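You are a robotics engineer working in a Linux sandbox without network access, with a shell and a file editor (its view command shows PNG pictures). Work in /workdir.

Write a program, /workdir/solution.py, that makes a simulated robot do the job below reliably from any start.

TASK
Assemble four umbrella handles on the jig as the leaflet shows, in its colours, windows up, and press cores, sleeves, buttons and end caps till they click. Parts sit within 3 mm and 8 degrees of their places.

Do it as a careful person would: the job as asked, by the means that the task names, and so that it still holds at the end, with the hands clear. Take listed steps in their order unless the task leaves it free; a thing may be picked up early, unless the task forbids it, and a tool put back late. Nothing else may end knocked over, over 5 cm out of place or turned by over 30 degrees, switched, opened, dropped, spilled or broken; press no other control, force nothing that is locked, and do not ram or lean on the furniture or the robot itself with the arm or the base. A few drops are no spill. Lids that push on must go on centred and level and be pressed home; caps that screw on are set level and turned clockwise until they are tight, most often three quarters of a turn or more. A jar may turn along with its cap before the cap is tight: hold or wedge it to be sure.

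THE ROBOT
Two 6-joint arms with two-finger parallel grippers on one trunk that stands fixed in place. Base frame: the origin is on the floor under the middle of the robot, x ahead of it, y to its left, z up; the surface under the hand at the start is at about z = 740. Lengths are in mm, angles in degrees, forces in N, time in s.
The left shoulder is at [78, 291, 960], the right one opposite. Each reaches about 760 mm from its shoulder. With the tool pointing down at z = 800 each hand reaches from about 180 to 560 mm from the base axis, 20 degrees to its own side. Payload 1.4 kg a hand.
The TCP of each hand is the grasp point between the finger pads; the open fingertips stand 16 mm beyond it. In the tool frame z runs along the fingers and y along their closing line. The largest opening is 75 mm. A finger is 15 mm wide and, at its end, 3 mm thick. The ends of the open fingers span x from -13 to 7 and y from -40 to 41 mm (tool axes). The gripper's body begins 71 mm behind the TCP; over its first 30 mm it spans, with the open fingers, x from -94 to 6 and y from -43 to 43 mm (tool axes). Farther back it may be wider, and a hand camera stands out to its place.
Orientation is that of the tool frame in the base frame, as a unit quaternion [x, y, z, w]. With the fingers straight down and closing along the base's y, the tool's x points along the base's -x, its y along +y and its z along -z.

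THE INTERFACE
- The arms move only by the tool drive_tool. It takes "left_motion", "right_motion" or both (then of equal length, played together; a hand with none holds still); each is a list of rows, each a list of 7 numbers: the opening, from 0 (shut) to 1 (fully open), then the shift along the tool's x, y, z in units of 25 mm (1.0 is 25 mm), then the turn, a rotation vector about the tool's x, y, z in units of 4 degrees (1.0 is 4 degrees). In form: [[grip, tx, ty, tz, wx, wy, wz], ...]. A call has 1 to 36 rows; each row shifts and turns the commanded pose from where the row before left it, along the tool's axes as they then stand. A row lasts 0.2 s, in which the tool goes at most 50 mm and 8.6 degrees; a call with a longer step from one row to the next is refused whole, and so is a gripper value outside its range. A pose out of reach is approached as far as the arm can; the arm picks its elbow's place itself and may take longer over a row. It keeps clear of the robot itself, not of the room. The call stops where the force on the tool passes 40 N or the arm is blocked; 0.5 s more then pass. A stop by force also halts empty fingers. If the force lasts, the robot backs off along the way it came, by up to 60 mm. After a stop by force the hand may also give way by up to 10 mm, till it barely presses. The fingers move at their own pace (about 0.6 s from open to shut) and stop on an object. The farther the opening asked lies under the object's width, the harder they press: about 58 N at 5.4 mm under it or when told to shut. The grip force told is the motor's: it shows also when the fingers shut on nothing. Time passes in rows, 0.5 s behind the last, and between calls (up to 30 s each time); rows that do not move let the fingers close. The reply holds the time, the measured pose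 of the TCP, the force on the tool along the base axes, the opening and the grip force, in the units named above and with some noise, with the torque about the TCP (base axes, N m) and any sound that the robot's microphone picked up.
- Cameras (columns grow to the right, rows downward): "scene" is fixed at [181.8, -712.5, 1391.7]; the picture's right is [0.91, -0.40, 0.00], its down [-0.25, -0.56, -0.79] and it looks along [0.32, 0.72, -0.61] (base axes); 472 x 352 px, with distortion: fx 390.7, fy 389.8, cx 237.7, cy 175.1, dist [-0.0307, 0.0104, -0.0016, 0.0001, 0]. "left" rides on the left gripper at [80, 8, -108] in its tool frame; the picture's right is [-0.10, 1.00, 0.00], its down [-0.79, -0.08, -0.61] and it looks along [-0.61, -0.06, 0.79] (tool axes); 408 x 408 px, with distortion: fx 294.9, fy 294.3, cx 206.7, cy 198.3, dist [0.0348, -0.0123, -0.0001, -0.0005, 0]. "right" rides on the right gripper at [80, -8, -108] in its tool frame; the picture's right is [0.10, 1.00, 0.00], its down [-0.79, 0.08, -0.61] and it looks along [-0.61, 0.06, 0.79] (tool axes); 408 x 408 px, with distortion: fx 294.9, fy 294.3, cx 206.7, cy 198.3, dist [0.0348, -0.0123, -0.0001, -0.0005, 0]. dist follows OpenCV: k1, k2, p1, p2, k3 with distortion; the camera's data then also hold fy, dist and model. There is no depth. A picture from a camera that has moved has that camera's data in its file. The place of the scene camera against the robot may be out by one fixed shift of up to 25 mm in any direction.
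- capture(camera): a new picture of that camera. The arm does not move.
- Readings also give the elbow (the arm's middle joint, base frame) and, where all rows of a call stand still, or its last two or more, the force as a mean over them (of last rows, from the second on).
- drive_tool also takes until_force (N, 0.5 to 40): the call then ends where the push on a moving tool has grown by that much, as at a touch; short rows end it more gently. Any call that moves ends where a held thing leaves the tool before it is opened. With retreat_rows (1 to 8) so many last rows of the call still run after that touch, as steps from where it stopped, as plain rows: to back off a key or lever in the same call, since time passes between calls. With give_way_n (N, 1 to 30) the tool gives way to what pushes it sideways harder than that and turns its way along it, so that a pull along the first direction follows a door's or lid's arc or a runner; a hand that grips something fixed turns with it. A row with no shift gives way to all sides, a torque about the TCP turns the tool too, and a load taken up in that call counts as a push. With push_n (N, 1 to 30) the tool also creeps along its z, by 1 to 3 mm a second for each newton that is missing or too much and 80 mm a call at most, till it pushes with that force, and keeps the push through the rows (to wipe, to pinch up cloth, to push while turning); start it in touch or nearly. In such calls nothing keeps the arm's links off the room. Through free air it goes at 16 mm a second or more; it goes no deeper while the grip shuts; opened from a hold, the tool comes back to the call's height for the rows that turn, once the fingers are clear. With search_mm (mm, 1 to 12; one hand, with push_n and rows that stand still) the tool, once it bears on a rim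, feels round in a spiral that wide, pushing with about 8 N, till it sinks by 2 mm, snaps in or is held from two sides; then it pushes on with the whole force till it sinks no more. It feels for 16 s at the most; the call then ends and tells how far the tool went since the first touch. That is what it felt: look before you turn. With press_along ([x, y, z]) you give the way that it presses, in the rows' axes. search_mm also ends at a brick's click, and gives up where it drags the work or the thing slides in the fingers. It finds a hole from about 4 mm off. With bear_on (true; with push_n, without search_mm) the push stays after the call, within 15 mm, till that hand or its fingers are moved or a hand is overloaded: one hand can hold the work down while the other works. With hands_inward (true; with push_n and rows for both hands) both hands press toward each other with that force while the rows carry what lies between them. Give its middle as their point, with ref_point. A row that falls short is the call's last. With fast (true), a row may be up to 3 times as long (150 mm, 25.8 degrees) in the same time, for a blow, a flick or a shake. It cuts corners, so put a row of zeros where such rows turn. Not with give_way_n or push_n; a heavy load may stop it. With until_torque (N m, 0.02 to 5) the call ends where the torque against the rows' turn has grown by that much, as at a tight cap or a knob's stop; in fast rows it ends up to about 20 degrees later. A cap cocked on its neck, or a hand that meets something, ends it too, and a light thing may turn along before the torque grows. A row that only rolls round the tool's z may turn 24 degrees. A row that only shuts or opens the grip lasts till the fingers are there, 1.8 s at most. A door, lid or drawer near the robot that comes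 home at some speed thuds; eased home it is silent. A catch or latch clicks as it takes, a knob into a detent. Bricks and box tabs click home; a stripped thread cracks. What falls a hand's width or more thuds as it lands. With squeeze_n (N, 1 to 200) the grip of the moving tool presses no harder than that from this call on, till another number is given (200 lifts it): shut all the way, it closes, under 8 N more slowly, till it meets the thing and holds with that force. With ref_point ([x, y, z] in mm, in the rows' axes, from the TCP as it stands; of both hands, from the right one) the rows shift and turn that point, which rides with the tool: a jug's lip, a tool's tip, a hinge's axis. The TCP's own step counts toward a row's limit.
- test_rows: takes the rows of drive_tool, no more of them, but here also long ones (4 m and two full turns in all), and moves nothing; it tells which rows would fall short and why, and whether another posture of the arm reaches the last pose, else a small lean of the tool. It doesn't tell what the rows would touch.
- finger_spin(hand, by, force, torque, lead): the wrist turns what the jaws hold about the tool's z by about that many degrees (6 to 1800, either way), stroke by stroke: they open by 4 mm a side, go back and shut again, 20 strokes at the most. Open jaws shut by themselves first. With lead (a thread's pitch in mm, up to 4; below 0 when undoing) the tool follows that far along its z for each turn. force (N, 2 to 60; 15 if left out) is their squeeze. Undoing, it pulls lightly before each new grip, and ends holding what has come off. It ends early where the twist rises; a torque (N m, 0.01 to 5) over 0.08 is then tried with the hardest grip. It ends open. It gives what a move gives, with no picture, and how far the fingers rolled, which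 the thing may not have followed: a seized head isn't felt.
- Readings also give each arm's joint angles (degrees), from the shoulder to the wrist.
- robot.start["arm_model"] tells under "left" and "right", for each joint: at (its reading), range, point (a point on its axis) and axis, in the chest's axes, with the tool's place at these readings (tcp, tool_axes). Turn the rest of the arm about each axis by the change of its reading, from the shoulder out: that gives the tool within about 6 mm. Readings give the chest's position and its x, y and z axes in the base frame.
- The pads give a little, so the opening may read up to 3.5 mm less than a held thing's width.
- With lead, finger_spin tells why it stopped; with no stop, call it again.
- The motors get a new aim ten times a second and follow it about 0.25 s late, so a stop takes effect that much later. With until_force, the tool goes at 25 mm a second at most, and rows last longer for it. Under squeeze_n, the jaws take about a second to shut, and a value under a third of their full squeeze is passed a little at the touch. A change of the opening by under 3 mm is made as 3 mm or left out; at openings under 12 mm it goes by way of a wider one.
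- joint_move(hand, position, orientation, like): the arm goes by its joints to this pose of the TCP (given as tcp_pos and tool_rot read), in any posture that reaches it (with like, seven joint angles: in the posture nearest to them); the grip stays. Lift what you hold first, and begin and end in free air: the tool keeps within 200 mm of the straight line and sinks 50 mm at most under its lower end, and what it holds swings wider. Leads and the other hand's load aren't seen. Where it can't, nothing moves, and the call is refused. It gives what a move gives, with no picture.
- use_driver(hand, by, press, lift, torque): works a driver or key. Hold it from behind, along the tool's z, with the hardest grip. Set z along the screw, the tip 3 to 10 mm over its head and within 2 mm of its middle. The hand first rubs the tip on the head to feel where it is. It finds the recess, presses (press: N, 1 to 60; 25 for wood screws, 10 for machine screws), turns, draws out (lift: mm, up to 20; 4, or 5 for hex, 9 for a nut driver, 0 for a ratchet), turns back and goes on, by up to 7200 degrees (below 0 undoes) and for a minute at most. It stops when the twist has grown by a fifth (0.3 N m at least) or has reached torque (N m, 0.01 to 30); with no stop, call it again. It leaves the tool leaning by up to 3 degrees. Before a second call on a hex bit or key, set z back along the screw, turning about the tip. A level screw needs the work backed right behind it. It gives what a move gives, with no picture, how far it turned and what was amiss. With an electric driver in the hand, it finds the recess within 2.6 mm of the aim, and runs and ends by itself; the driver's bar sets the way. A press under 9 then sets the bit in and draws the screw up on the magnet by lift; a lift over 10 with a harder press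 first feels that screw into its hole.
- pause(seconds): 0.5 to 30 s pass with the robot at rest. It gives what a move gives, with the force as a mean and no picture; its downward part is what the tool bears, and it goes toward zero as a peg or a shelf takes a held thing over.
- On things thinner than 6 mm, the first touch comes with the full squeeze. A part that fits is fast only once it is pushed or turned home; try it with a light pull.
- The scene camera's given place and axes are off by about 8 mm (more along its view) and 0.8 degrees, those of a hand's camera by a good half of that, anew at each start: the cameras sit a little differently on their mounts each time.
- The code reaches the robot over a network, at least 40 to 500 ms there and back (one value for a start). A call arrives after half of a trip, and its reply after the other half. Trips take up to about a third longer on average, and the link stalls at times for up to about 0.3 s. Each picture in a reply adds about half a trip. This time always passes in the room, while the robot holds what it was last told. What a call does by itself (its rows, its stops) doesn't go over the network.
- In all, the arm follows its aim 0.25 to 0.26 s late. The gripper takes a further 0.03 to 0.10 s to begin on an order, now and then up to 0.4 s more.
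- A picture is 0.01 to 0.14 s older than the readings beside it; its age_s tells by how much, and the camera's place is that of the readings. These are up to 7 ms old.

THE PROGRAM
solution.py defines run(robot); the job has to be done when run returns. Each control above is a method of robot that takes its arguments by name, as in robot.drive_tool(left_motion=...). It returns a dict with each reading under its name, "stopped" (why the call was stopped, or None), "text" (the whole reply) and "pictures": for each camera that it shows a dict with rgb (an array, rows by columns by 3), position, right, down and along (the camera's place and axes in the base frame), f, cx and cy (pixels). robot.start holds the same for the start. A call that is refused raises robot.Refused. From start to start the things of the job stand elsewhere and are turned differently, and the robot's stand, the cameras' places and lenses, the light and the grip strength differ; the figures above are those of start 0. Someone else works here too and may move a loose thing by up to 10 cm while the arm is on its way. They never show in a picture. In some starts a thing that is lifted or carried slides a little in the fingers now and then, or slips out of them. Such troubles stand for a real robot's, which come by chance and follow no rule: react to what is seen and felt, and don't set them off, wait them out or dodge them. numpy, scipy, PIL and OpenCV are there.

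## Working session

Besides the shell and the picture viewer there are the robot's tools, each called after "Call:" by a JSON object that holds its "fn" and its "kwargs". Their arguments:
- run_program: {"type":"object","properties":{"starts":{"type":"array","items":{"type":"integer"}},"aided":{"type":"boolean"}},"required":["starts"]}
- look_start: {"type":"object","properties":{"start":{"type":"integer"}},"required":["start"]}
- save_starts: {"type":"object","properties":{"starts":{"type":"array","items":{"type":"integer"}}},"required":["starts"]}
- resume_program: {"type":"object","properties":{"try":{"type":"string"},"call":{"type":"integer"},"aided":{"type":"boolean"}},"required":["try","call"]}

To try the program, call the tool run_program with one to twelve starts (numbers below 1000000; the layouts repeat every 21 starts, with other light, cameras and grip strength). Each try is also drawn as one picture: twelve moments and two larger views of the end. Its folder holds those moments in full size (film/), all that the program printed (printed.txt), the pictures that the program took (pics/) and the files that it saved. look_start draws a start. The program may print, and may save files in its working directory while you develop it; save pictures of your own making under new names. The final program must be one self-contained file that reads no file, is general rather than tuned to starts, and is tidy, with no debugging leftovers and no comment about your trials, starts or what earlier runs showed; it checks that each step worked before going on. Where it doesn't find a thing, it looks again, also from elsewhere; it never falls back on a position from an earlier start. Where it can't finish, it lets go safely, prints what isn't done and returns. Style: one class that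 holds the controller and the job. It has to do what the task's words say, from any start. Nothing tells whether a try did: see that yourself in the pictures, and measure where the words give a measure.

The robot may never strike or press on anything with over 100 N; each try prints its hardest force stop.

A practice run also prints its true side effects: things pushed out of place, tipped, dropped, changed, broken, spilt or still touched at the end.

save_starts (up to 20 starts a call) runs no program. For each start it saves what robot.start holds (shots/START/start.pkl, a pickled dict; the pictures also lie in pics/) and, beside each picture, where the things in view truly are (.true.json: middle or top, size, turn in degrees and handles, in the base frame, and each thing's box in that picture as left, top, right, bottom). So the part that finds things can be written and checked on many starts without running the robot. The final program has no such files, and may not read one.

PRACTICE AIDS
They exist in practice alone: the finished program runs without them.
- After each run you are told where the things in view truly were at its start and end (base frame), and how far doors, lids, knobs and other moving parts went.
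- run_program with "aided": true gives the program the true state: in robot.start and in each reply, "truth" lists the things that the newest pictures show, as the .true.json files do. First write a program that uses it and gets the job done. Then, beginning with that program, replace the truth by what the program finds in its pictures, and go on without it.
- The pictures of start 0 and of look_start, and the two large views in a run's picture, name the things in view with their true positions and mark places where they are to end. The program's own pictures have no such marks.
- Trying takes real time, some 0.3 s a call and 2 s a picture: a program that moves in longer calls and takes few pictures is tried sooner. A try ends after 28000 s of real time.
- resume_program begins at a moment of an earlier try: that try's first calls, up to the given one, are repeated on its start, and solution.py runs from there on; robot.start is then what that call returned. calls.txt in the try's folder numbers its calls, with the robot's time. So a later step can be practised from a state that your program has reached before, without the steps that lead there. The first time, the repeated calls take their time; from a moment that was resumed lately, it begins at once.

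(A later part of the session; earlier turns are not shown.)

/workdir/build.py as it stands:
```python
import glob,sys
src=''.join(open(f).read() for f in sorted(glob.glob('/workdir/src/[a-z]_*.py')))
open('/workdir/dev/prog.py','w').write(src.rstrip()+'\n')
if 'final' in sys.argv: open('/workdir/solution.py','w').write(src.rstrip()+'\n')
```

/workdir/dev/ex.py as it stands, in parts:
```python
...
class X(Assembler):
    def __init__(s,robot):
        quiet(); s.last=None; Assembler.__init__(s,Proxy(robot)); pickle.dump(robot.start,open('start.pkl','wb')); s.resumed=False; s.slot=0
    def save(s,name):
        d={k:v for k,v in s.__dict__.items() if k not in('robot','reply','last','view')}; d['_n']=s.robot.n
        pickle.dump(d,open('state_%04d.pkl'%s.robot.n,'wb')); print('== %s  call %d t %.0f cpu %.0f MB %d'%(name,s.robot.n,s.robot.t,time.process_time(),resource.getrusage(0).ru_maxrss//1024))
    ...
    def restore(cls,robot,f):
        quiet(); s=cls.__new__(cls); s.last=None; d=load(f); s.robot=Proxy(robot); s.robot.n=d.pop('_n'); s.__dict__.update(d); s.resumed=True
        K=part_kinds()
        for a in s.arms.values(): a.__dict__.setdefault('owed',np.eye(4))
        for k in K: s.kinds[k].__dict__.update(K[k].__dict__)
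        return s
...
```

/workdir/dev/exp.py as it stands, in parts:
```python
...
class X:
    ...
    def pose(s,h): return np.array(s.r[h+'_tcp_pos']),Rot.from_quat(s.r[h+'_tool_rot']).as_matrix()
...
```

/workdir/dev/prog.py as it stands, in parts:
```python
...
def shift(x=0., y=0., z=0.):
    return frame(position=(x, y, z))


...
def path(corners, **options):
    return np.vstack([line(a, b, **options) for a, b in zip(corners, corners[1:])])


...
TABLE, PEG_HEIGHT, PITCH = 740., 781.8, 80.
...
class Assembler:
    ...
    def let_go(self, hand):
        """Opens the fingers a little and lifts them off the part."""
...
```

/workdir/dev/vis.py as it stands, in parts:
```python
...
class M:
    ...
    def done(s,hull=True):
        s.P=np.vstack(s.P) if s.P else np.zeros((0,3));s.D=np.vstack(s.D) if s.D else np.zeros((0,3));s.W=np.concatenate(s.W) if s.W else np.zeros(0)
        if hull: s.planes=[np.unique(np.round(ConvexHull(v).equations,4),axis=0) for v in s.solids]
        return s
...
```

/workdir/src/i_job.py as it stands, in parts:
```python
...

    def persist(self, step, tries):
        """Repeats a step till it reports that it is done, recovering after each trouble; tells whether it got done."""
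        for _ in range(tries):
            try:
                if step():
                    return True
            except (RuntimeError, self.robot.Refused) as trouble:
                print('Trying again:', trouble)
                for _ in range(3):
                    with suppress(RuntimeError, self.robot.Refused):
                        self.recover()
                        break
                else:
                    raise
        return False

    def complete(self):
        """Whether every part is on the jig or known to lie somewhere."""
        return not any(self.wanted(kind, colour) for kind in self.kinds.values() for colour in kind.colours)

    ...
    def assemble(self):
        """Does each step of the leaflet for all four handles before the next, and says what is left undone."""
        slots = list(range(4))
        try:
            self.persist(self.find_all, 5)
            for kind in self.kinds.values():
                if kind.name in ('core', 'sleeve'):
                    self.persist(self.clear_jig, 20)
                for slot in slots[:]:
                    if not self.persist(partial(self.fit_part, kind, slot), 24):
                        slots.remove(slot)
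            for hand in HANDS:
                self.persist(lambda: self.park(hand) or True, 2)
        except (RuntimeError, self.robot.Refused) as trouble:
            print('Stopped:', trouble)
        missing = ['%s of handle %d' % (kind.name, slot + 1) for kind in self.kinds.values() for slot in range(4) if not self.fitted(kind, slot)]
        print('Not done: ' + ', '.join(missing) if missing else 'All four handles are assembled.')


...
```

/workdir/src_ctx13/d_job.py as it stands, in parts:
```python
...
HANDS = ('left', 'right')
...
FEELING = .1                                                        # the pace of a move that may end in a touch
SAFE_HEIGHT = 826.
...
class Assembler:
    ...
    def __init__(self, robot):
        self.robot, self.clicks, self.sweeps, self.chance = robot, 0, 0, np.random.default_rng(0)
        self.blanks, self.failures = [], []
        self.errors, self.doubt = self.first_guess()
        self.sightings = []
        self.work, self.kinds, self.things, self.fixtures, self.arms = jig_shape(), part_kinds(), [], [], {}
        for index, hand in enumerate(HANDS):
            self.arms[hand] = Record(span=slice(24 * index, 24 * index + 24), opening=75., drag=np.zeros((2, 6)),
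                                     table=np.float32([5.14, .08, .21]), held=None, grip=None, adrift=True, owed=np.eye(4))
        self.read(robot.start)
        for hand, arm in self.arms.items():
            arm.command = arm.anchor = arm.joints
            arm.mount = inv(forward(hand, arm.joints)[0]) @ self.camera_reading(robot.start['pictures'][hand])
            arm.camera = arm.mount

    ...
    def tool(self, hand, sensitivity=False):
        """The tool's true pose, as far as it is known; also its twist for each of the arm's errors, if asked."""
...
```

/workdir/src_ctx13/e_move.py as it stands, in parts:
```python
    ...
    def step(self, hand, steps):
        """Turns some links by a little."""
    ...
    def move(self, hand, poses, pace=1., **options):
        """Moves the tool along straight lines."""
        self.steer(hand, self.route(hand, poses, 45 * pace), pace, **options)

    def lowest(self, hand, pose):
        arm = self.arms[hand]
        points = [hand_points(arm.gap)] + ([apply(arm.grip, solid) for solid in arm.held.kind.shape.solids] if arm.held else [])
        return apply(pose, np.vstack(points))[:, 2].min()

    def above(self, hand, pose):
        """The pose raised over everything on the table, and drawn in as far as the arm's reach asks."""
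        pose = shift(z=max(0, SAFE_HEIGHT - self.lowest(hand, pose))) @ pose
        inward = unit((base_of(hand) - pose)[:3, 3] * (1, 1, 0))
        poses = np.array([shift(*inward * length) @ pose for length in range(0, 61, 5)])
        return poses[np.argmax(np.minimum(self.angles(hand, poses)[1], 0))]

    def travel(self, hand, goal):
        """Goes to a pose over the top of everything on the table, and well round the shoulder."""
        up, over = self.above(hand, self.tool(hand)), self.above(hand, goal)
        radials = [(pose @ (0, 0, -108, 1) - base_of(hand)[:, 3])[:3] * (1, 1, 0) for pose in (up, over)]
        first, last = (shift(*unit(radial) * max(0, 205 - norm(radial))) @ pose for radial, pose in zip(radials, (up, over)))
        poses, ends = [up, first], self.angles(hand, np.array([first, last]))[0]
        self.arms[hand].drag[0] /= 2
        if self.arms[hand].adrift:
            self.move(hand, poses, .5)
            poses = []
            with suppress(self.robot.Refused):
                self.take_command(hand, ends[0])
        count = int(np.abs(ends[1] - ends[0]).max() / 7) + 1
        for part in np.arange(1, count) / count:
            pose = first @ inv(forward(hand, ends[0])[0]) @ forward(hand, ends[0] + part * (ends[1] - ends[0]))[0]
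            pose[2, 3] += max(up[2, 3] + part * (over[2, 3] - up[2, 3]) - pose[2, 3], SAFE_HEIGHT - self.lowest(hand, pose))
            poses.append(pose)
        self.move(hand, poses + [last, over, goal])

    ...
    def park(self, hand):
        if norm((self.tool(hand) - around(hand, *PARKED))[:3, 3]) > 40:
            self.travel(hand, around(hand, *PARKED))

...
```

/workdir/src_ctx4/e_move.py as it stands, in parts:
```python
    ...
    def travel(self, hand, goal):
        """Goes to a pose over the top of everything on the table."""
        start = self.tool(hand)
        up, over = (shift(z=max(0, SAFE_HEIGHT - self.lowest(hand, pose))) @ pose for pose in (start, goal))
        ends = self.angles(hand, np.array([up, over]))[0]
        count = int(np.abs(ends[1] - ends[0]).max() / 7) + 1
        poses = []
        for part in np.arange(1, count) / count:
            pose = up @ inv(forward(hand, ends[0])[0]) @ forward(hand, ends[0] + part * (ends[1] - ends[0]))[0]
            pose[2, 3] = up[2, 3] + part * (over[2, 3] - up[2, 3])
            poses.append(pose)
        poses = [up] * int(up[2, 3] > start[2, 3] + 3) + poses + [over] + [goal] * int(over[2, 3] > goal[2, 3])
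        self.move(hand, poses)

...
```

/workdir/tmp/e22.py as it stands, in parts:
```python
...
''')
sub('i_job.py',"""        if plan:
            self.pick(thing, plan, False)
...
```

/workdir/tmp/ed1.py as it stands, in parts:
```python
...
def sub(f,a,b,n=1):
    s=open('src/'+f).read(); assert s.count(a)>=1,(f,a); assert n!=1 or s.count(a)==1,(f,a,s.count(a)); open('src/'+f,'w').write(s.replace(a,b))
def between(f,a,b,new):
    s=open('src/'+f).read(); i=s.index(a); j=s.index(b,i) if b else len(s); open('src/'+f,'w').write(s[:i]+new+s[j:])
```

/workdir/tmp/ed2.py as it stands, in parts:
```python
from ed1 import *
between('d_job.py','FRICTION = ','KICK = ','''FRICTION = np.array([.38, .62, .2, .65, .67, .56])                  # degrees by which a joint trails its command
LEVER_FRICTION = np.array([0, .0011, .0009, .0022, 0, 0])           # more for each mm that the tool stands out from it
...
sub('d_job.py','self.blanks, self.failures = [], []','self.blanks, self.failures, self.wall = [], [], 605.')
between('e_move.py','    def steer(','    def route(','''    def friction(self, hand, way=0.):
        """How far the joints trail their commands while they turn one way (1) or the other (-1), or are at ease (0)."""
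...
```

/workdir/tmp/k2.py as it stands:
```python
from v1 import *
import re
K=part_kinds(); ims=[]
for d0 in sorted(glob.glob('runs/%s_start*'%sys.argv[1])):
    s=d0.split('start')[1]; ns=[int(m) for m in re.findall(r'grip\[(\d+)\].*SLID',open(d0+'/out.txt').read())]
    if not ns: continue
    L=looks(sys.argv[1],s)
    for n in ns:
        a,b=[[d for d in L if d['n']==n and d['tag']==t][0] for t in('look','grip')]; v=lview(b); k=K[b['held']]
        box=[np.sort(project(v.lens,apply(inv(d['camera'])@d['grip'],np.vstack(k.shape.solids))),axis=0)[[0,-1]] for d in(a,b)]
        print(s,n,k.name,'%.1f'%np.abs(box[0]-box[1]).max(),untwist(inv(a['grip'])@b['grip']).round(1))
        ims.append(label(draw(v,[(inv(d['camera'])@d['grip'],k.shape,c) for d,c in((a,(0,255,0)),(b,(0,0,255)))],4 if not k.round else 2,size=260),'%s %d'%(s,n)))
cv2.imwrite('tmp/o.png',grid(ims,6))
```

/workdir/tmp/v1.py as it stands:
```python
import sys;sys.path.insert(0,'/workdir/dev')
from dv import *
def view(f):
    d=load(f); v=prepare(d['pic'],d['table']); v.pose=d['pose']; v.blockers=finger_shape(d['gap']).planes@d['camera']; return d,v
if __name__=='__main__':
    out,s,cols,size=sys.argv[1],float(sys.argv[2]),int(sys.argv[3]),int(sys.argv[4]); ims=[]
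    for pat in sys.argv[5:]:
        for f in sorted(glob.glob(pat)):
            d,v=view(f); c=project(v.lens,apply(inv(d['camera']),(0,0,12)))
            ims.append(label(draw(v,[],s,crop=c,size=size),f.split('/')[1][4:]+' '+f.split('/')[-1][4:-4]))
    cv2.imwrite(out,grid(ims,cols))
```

```bash
cd /workdir && cat src/f_find.py
```

```text
    # ------------------------------------------------------------------------------ finding things

    def loose(self, kind=None, colour=None):
        return [thing for thing in self.things
                if thing.slot is None and kind in (None, thing.kind.name) and colour in (None, thing.colour)]

    def forget(self, things):
        self.things = [thing for thing in self.things if not any(thing is other for other in things)]

    def wanted(self, kind, colour):
        """How many parts of a kind and colour are neither on the jig nor known to lie anywhere."""
        return kind.colours.count(colour) - sum(thing.kind is kind and thing.colour == colour for thing in self.things)

    def surroundings(self, skip=None):
        """Everything known to stand on the table, but one thing."""
        return combine([(thing.pose, thing.kind.shape) for thing in self.loose() if thing is not skip]
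                       + [(fixture.pose, fixture.shape) for fixture in self.fixtures] + [(self.jig, self.work)])

    def sweep(self):
        """Pictures of the whole table from both hands, each time from other places."""
        views, (swing, twirl) = [], ((0, 0), (-4, -25), (-2, 20))[self.sweeps % 3]
        self.sweeps += 1
        for hand, arm in self.arms.items():
            arm.opening = 75.
            self.park(hand)
        for station in np.add(SWEEP, (0, swing, 0, 0, twirl)):
            self.drive({hand: [(inverse(hand, around(hand, *station))[0], 1.)] for hand in HANDS}, 1)
            views += [self.look(hand) for hand in HANDS]
        return views

    def viewpoints(self, place, count, hands=HANDS, skip=None):
        """A hand, and tool poses from which its camera sees a place from near by and from different sides."""
        scene, options = self.surroundings(skip), []
        poses = np.array([shift(*place) @ rotation @ shift(10 + .1 * back, 0, -105 - back) for rotation in OUTLOOKS for back in (0, 30)])
        poses = poses[apply(poses, hand_points(75))[..., 2].min(1) > SAFE_HEIGHT - 8]
        for hand in hands:
            lines = (poses @ self.arms[hand].camera)[:, :3, 3] - place
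            costs = self.awkwardness(hand, poses) / 2 + ((np.degrees(np.arccos(unit(lines)[:, 2])) - 30) / 20) ** 2
            costs += norm(lines, axis=1) / 40 + self.chance.uniform(0, .6, len(poses))
            for offset in ((0, 0, 3), (0, 0, -3), (-6, 0, -1), (6, 0, -1)):
                costs += 3 * hidden(lines - offset, scene.planes @ shift(*place + offset), -.5)
            chosen, total = [], 0
            for _ in range(count):
                best = np.argmin(costs)
                chosen, total = chosen + [poses[best]] * int(np.isfinite(costs[best])), total + costs[best]
                costs += 8 * np.exp(-(norm(unit(lines) - unit(lines[best]), axis=1) / .4) ** 2)
            options.append((total, hand, chosen))
        return min(options, key=lambda option: option[0])[1:]

    def look_at(self, place, count=1, hands=HANDS, skip=None):
        hand, poses = self.viewpoints(place, count, hands, skip)
        self.make_room(hand)
        self.arms[hand].opening, views = 75., []
        for pose in poses:
            self.travel(hand, pose)
            views.append(self.look(hand))
            if self.sightings is None:
                self.sight_jig(views[-1], self.blockers(views[-1]))
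        return views

    def mask_wall(self, view, place):
        """Leaves the jig's wall out of a view if it stands between the camera and a place."""
        eye, spot = apply(inv(self.jig), [view.pose[:3, 3], place])[:, 0]
        if eye < 17 < spot or spot < 0 < eye:
            corners = apply(inv(view.pose) @ self.jig, self.work.solids[0])
            view.free = view.free & ~cover(view, [corners])

    def calibrate(self, views):
        """Calibrates cameras and arms on the fingers and the jig; gives the further views that it took."""
        more = []
        for hand, side in zip(HANDS, (1, -1)):
            own = [view for view in views if view.hand == hand]
            self.calibrate_camera(hand, own[:7])
            self.balance_colours(hand, own)
            sights = 0
            for x, y in ((-15, 60), (-15, -20), (-60, 20), (50, 60), (-15, 130), (-100, 60)):
                for view in self.look_at(apply(self.jig, (x, side * y, 0)), 2, [hand]) if sights < 4 else []:
                    sights += self.sight_jig(view) if sights else self.find_jig(view)
                    more.append(view)
            if not sights and not any(self.find_jig(view) for view in own[::-1]):
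                raise RuntimeError('the jig is not to be seen')
        return more

    def survey(self):
        """Finds all the parts that are not yet on the jig."""
        views = self.sweep()
        if self.sightings is not None:
            views += self.calibrate(views)
        for x, y in ((45, 110), (45, 0), (45, -110), (-25, -80), (-25, 80)):
            for view in self.look_at(apply(self.jig, (x, y, -32))):
                if self.sightings is not None:
                    self.sight_jig(view)
                views.append(view)
        for view in views if self.sightings is not None else []:
            self.place_view(view)
        self.sightings = None
        self.take_stock(views)

    def take_stock(self, views):
        self.forget(self.loose())
        self.map_table(views)
        for kind in sorted(self.kinds.values(), key=lambda kind: -kind.area[1] - 1000 * kind.round):
            for colour in dict.fromkeys(kind.colours):
                self.things += self.spot(views, kind, colour, self.wanted(kind, colour))

    def agreement(self, thing, views):
        """How well the edges in some views agree with a thing, and the pose at which they do."""
        pose, doubt, qualities = thing.pose, upright_doubt(thing.pose, (3, 3, 1.5), (2, 2, 5)), []
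        for view in views:
            blockers = self.surroundings().planes @ shift(z=2.5) @ view.pose
            result = measure(sharpen(view, *thing.kind.contrast), thing.kind, pose, doubt, blockers=blockers, reach=8)
            pose, qualities = result.place, qualities + [result.quality]
        return np.mean(qualities), pose

    def inspect(self, thing):
        """Looks closely at where a thing should be; tells whether it lies there or near by, and forgets it if not."""
        for _ in range(3):
            place = thing.pose[:3, 3]
            views = self.look_at(place, 2, skip=thing)
            for view in views:
                self.mask_wall(view, place)
            self.forget([thing])
            for fixture in self.fixtures:
                if views and len(fixture.shape.edges) and (np.abs(apply(inv(fixture.pose), place)) < (65, 145, 30)).all():
                    fixture.pose = (self.find_tray(views[:1], fixture.pose) or fixture).pose
            finds = self.spot(views, thing.kind, thing.colour, 1, place)
            if views and thing.score > .6:
                quality, pose = self.agreement(thing, views)
                if quality > max([.6] + [self.agreement(found, views)[0] + .01 for found in finds]):
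                    finds = [Record(pose=pose, score=thing.score)]
            for found in finds:
                symmetries = [np.eye(4)] if thing.kind.round else thing.kind.grasps.symmetries
                pose = max((found.pose @ symmetry for symmetry in symmetries), key=lambda pose: np.diag(inv(thing.pose) @ pose) @ (1, 1, 3, 0))
                confirmed = thing.score > .42 and norm(untwist(inv(thing.pose) @ pose)) < 25
                if thing.kind.name in ('core', 'sleeve'):
                    on_holder = pose[2, 3] > TABLE + thing.kind.rests[0][2, 3] + 5
                    pose = find_roll(thing.kind.shape, pose, views, 0 if confirmed or on_holder else 170)
                if pose[:3, 2] @ thing.pose[:3, 2] < .5:
                    thing.sides = None
                thing.pose, thing.score, thing.doubt = pose, found.score, upright_doubt(pose, (3, 3, 1.7), (2, 2, 4))
                if found.score > (.42 if confirmed else .55):
                    self.things.append(thing)
                    return True
        self.blanks.append(thing)
        return False

    def map_table(self, views):
        """Works out where the table is bare, and where the holders and the leaflet stand."""
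        votes = {name: np.zeros(CELLS.shape[:2]) for name in ('seen', 'table', 'wood', 'white')}
        for view in views:
            pixels, seen = in_sight(view, CELLS)
            tones = sample(view.tone, pixels)
            for name in votes:
                votes[name] += seen if name == 'seen' else seen & painted(tones, name)
        bare = (votes['table'] > .35 * votes['seen']) & (CELLS[..., 1] < self.jig[1, 3] + TABLE_SIDE)
        self.bare = cv2.morphologyEx(np.uint8(bare), cv2.MORPH_OPEN, np.ones((5, 5)))
        self.top = cv2.convexHull(np.float32(CELLS[self.bare > 0, :2]))
        wood = (votes['wood'] > .5 * votes['seen']) & (votes['seen'] > 1)
        behind = (apply(inv(self.jig), CELLS)[..., 0] > 50) & (votes['table'] < 1) & (votes['white'] > .5 * votes['seen'])
        self.wood, self.fixtures, trays = CELLS[wood], [], []
        for mask, rise in ((wood, (0, 0, 10)), (behind, (100, 0, 280))):
            count, labels = cv2.connectedComponents(cv2.morphologyEx(np.uint8(mask), cv2.MORPH_OPEN, np.ones((3, 3))))
            for cells in (CELLS[labels == label, :2] for label in range(1, count)):
                if len(cells) > 120:
                    centre, size, angle = cv2.minAreaRect(np.float32(cells))
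                    pose = shift(*centre, TABLE + 10) @ turn('z', angle + 90 * (size[0] > size[1]))
                    foot = cv2.approxPolyDP(cv2.convexHull(np.float32(cells)), 3, True)[:, 0]
                    foot = foot if mask is behind and 2 < len(foot) < 10 else cv2.boxPoints((centre, size, angle))
                    foot = np.insert(foot, 2, TABLE, axis=1)
                    trays.append(abs(min(size) - 86) < 9 and self.find_tray(views, pose))
                    self.fixtures.append(Record(pose=np.eye(4), shape=plain([np.vstack([foot, foot + rise])])))
        if any(trays):
            best = np.argmax([tray.quality if tray else 0 for tray in trays])
            self.fixtures[best] = trays[best]

    @staticmethod
    def find_tray(views, guess):
        """The holder with two rails if it stands near a pose, else None."""
        model, doubt = tray_shape(), spread([4, 4, 2], [.5, .5, 2])
        near = sorted(views, key=lambda view: np.abs(apply(inv(view.pose), guess[:3, 3]) - (0, -40, 200)) @ (1, 1, .5))[:2]
        fits = [(fit(sharpen(view), model, inv(view.pose) @ guess @ turn('z', flip), doubt, reach=12, widths=(4, 3, 2, 1.4, 1)), view)
                for view in near for flip in (0, 180)]
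        result, view = max(fits, key=lambda pair: pair[0].quality * pair[0].support ** .2)
        return Record(pose=view.pose @ result.pose, shape=model, quality=result.quality) if result.quality > .6 else None

    def floor(self, kind, place):
        """The height of what a part would lie on at a place; a round part hides most of its holder."""
        if kind.round:
            return TABLE + 10 * (np.sum(norm((self.wood - place)[:, :2], axis=1) < 55) > 40)
        heights = TABLE + np.arange(0, 26.)
        ground = combine([(fixture.pose, fixture.shape) for fixture in self.fixtures] + [(self.jig, PLATE)])
        return heights[distance(np.c_[np.tile(place[:2], (len(heights), 1)), heights - .5], ground) <= 0].max()

    def candidates(self, views, masks, kind, near):
        """Groups of patches that may show one part of a kind, each with how many more views show it than don't; the best first."""
        scene, level, groups = self.surroundings(), apply(kind.rests[0], kind.middle)[2], []
        if kind.name == 'core':
            masks = [morph(mask, cv2.MORPH_CLOSE, 5) for mask in masks]

        def exposed(view, place):
            points = apply(inv(view.pose), [place + (0, 0, 4)])
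            return in_sight(view, place)[1] and not hidden(points, scene.planes @ view.pose, -1)[0]

        def votes(group):
            place = group[0].place
            return len(group) - sum(exposed(view, place) and not cv2.getRectSubPix(np.uint8(mask), (21, 21), in_sight(view, place)[0]).any()
                                    for view, mask in zip(views, masks))

        found = [blob for view, mask in zip(views, masks) for blob in blobs(view, mask, TABLE + 5 + level, *kind.area)
                 if kind.name != 'button' or blob.vague < .3]
        for blob in sorted(found, key=lambda blob: blob.range):
            blob.floor = self.floor(kind, blob.place)
            blob.place = on_level(blob.view, blob.pixel, blob.floor + level)[0]
            inside = cv2.pointPolygonTest(self.top, tuple(blob.place[:2]), True) > 4 and blob.floor < TABLE + 25
            if inside and (near is None or norm(blob.place - near) < 130) and exposed(blob.view, blob.place):
                group = next((group for group in groups if norm(group[0].place - blob.place) < 9 + np.sqrt(kind.area[1]) / 4), None)
                if group is None:
                    groups.append([blob])
                elif all(other.view is not blob.view for other in group):
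                    group.append(blob)
        return sorted((pair for pair in zip(map(votes, groups), groups) if pair[0] > 0), key=lambda pair: -pair[0])

    def spot(self, views, kind, colour, count, near=None):
        """Up to so many parts of a kind and colour that these views show, the likeliest first."""
        things, chosen = [], []
        for masks in zip(*[patches(view, colour) for view in views] * (count > 0)):
            for vote, group in self.candidates(views, masks, kind, near)[:2 * count + 5]:
                score, pose = identify(kind, group[:3], group[0].floor, kind.rests + kind.leaning * int(group[0].floor > TABLE + 9))
                score += .025 * min(vote - 3, 2) - (0 if near is None else min(norm((pose[:3, 3] - near)[:2]) / 200, .2))
                score -= .15 * sum(near is None and blank.kind is kind and norm((blank.pose - pose)[:3, 3]) < 15 for blank in self.blanks)
                if colour == 'white':
                    score -= .25 * (norm(apply(self.jig, SCREWS) - pose[:3, 3], axis=1).min() < 11)
                if kind.name == 'button':
                    lights = [blob.light for blob in group]
                    unlike = {'black': min(lights) + .95, 'white': -.55 - max(lights)}.get(colour, 0)
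                    score -= .15 * group[0].cut + np.clip(2 * unlike, 0, .45)
                things.append(Record(kind=kind, colour=colour, pose=pose, slot=None, sides=None, moves=0, score=score,
                                     doubt=upright_doubt(pose, (3, 3, 1.7), (2, 2, 4))))
            chosen = []
            for thing in sorted(things, key=lambda thing: -thing.score):
                gaps = [norm((thing.pose - other.pose)[:3, 3]) for other in chosen + self.loose(kind.name)]
                if thing.score > .3 and min(gaps, default=np.inf) > .6 * np.sqrt(kind.area[1]):
                    chosen.append(thing)
            if sum(thing.score > .78 for thing in chosen) >= count:
                break
        return chosen[:count]
```

```bash
cd /workdir && for f in runs/02[0-8]*/out.txt runs/032*/out.txt; do awk -v f=$f '/^==/{c=$2" "$3} /left the tool|slipped out/{getline a; getline b; print substr(f,6,14), c, substr($0,1,45), substr(b,1,70)}' $f; done; ls -d runs/02[0-8]_* runs/032_* | wc -l; python tmp/k2.py 028 032 2>&1 | tail -30 | cut -c1-160
```

```text
022_start0/out button 1    [2603] REPLY stopped in row 7 (left hand):    in move < pick < fit_part < persist call 2603
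025_start28/ou button 1    [1760] REPLY stopped in row 17 (left hand)    in steer < move < travel < put_down < shift_aside < fit_part < pers
025_start40/ou sleeve 3    [1843] REPLY stopped in row 15 (left hand)    in steer < move < travel < mount < fit_part < persist call 1843
025_start40/ou sleeve 3    [1844] REPLY stopped in row 1 (left hand):   inspect[1846+6] teal sleeve (390 -8 750) yaw 0 tilt 0 s0.99 -> (399 
027_start46/ou button 0    [885] REPLY stopped in row 1 (left hand):     in step < settle < enter < mount < fit_part < persist call 885
028_start78/ou clear call    [121] REPLY stopped in row 3 (left hand):     in steer < move < put_down < shift_aside < clear_jig < persist call
032_start109/o sleeve 0    [444] REPLY stopped in row 7 (left hand):     in steer < move < pick < fit_part < persist call 444
032_start71/ou clear call    [120] REPLY stopped in row 1 (left hand):     in steer < move < put_down < shift_aside < clear_jig < persist call
032_start93/ou button 1    [1561] REPLY stopped in row 14 (left hand) == button 1  call 1564 t 2227 cpu 94 MB 303
88
63 899 button 1.9 [-1.  -0.7  1.4 -0.3 -1.   0.2]
63 1009 button 1.4 [-2.3  0.1  2.1  1.5  0.  -0. ]
63 1135 button 2.0 [-3.4  0.4  3.7  0.7 -4.3 -0.2]
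63 1324 button 2.0 [-1.6 -0.1  2.8 -0.8  5.1  0.5]
63 1514 button 1.9 [-1.8  0.1  2.8 -0.1  5.8  0.1]
63 1645 button 1.7 [-0.2  0.1  1.  -0.6 -4.6  0.1]
64 727 button 3.1 [-1.9  0.4 -0.2  0.5  1.4 -0.6]
65 757 button 4.5 [-5.   0.7  2.7  0.7 -0.7 -1.1]
65 764 button 1.5 [ 0.   0.4  1.   0.9 -0.5 -1.3]
65 878 button 1.9 [ 0.9  0.2  0.3  0.4 -1.3  0.1]
67 288 catch 3.3 [-1.3 -0.1 -0.9 -0.6  0.5  0.4]
67 1102 button 0.5 [ 1.   0.2 -1.1 -0.1 -2.2  0.1]
68 1010 cap 5.3 [ 0.2 -0.1 -2.9  0.  -3.4  0.2]
72 1068 button 1.5 [-0.   0.7 -0.1  0.  -5.  -0.8]
72 1117 button 1.6 [-5.6 -0.7  6.9  0.3 10.2 -0.4]
72 1122 button 3.3 [-1.1  0.5  2.7  0.4 -0.7 -0.2]
72 1259 button 1.2 [ 0.3 -0.5 -0.1 -0.2  2.   0.6]
76 999 button 4.2 [-2.5 -0.   0.4 -0.8  8.3  0.8]
77 1094 button 2.5 [-2.5 -0.6  0.9 -0.8  3.9  1.1]
77 1098 button 0.7 [-3.6 -0.6  3.  -1.1  0.7  0.4]
77 1244 button 3.2 [-1.5 -0.7 -0.7 -0.5  0.3  1.1]
78 1111 button 4.9 [ -1.7  -0.2   3.3  -0.9 -13.3   1. ]
79 889 button 2.8 [-4.4 -0.3  5.4  0.4 -4.3 -0.1]
81 120 button 5.5 [ 3.3 -1.2 -0.2 -0.7  5.1  3.2]
```

```bash
cd /workdir && cat tmp/ed1.py && python - <<'E'
import sys; sys.path.insert(0,'tmp'); from ed1 import *
sub('e_move.py','''            pose[2, 3] += max(up[2, 3] + part * (over[2, 3] - up[2, 3]) - pose[2, 3], SAFE_HEIGHT - self.lowest(hand, pose))
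            poses.append(pose)
''','''            pose[2, 3] = up[2, 3] + part * (over[2, 3] - up[2, 3])
            poses.append(self.above(hand, pose))
''')
between('i_job.py','    def persist(','    def complete(','''    def release(self):
        """Lowers what a hand holds onto whatever is below it, and lets go of it there."""
        for hand, arm in self.arms.items():
            if arm.held:
                with suppress(*self.troubles):
                    self.move(hand, [shift(z=TABLE - self.lowest(hand, self.tool(hand))) @ self.tool(hand)], FEELING)
                with suppress(*self.troubles):
                    self.let_go(hand)

    def persist(self, step, tries):
        """Repeats a step till it reports that it is done, recovering after each trouble; tells whether it got done."""
        for _ in range(tries):
            try:
                if step():
                    return True
            except self.troubles as trouble:
                print('Trying again:', trouble)
                for remedy in (self.recover, self.recover, self.recover, self.release):
                    with suppress(*self.troubles):
                        remedy()
                        break
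        return False

''')
between('i_job.py','        try:\n            self.persist(self.find_all, 5)',"        missing = [",'''        self.persist(self.find_all, 5)
        for kind in self.kinds.values():
            if kind.name in ('core', 'sleeve'):
                self.persist(self.clear_jig, 20)
            slots = [slot for slot in slots if self.persist(partial(self.fit_part, kind, slot), 24)]
        for hand in HANDS:
            self.persist(lambda: self.park(hand) or True, 2)
''')
sub('d_job.py',"        self.blanks, self.failures = [], []\n","        self.blanks, self.failures = [], []\n        self.troubles = RuntimeError, ValueError, LookupError, cv2.error, robot.Refused\n")
E
sed -i "s/if k not in('robot','reply','last','view')/if k not in('robot','reply','last','view','troubles')/; s/s.__dict__.update(d); s.resumed=True/s.__dict__.update(d); s.resumed=True; s.troubles=(RuntimeError,robot.Refused)/; s/s.resumed=False; s.slot=0/s.resumed=False; s.slot=0; s.troubles=(RuntimeError,robot.Refused)/" dev/ex.py; sed -n '/def assemble/,$p' src/i_job.py; python build.py; cp dev/wrap.py solution.py; df -h /workdir | tail -1; du -sh runs
```

```text
import re
def sub(f,a,b,n=1):
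    s=open('src/'+f).read(); assert s.count(a)>=1,(f,a); assert n!=1 or s.count(a)==1,(f,a,s.count(a)); open('src/'+f,'w').write(s.replace(a,b))
def between(f,a,b,new):
    s=open('src/'+f).read(); i=s.index(a); j=s.index(b,i) if b else len(s); open('src/'+f,'w').write(s[:i]+new+s[j:])
    def assemble(self):
        """Does each step of the leaflet for all four handles before the next, and says what is left undone."""
        slots = list(range(4))
        self.persist(self.find_all, 5)
        for kind in self.kinds.values():
            if kind.name in ('core', 'sleeve'):
                self.persist(self.clear_jig, 20)
            slots = [slot for slot in slots if self.persist(partial(self.fit_part, kind, slot), 24)]
        for hand in HANDS:
            self.persist(lambda: self.park(hand) or True, 2)
        missing = ['%s of handle %d' % (kind.name, slot + 1) for kind in self.kinds.values() for slot in range(4) if not self.fitted(kind, slot)]
        print('Not done: ' + ', '.join(missing) if missing else 'All four handles are assembled.')


def run(robot):
    Assembler(robot).assemble()
/dev/vda        252G  8.3G   73G  11% /
6.6G	runs
```

```bash
cd /workdir && python - <<'E'
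import sys; sys.path.insert(0,'tmp'); from ed1 import *
sub('i_job.py','''        slots = list(range(4))
        self.persist(self.find_all, 5)
''','''        self.persist(self.find_all, 5)
        slots = range(4) if self.things else []
''')
E
python build.py
```

```text
(no output)
```

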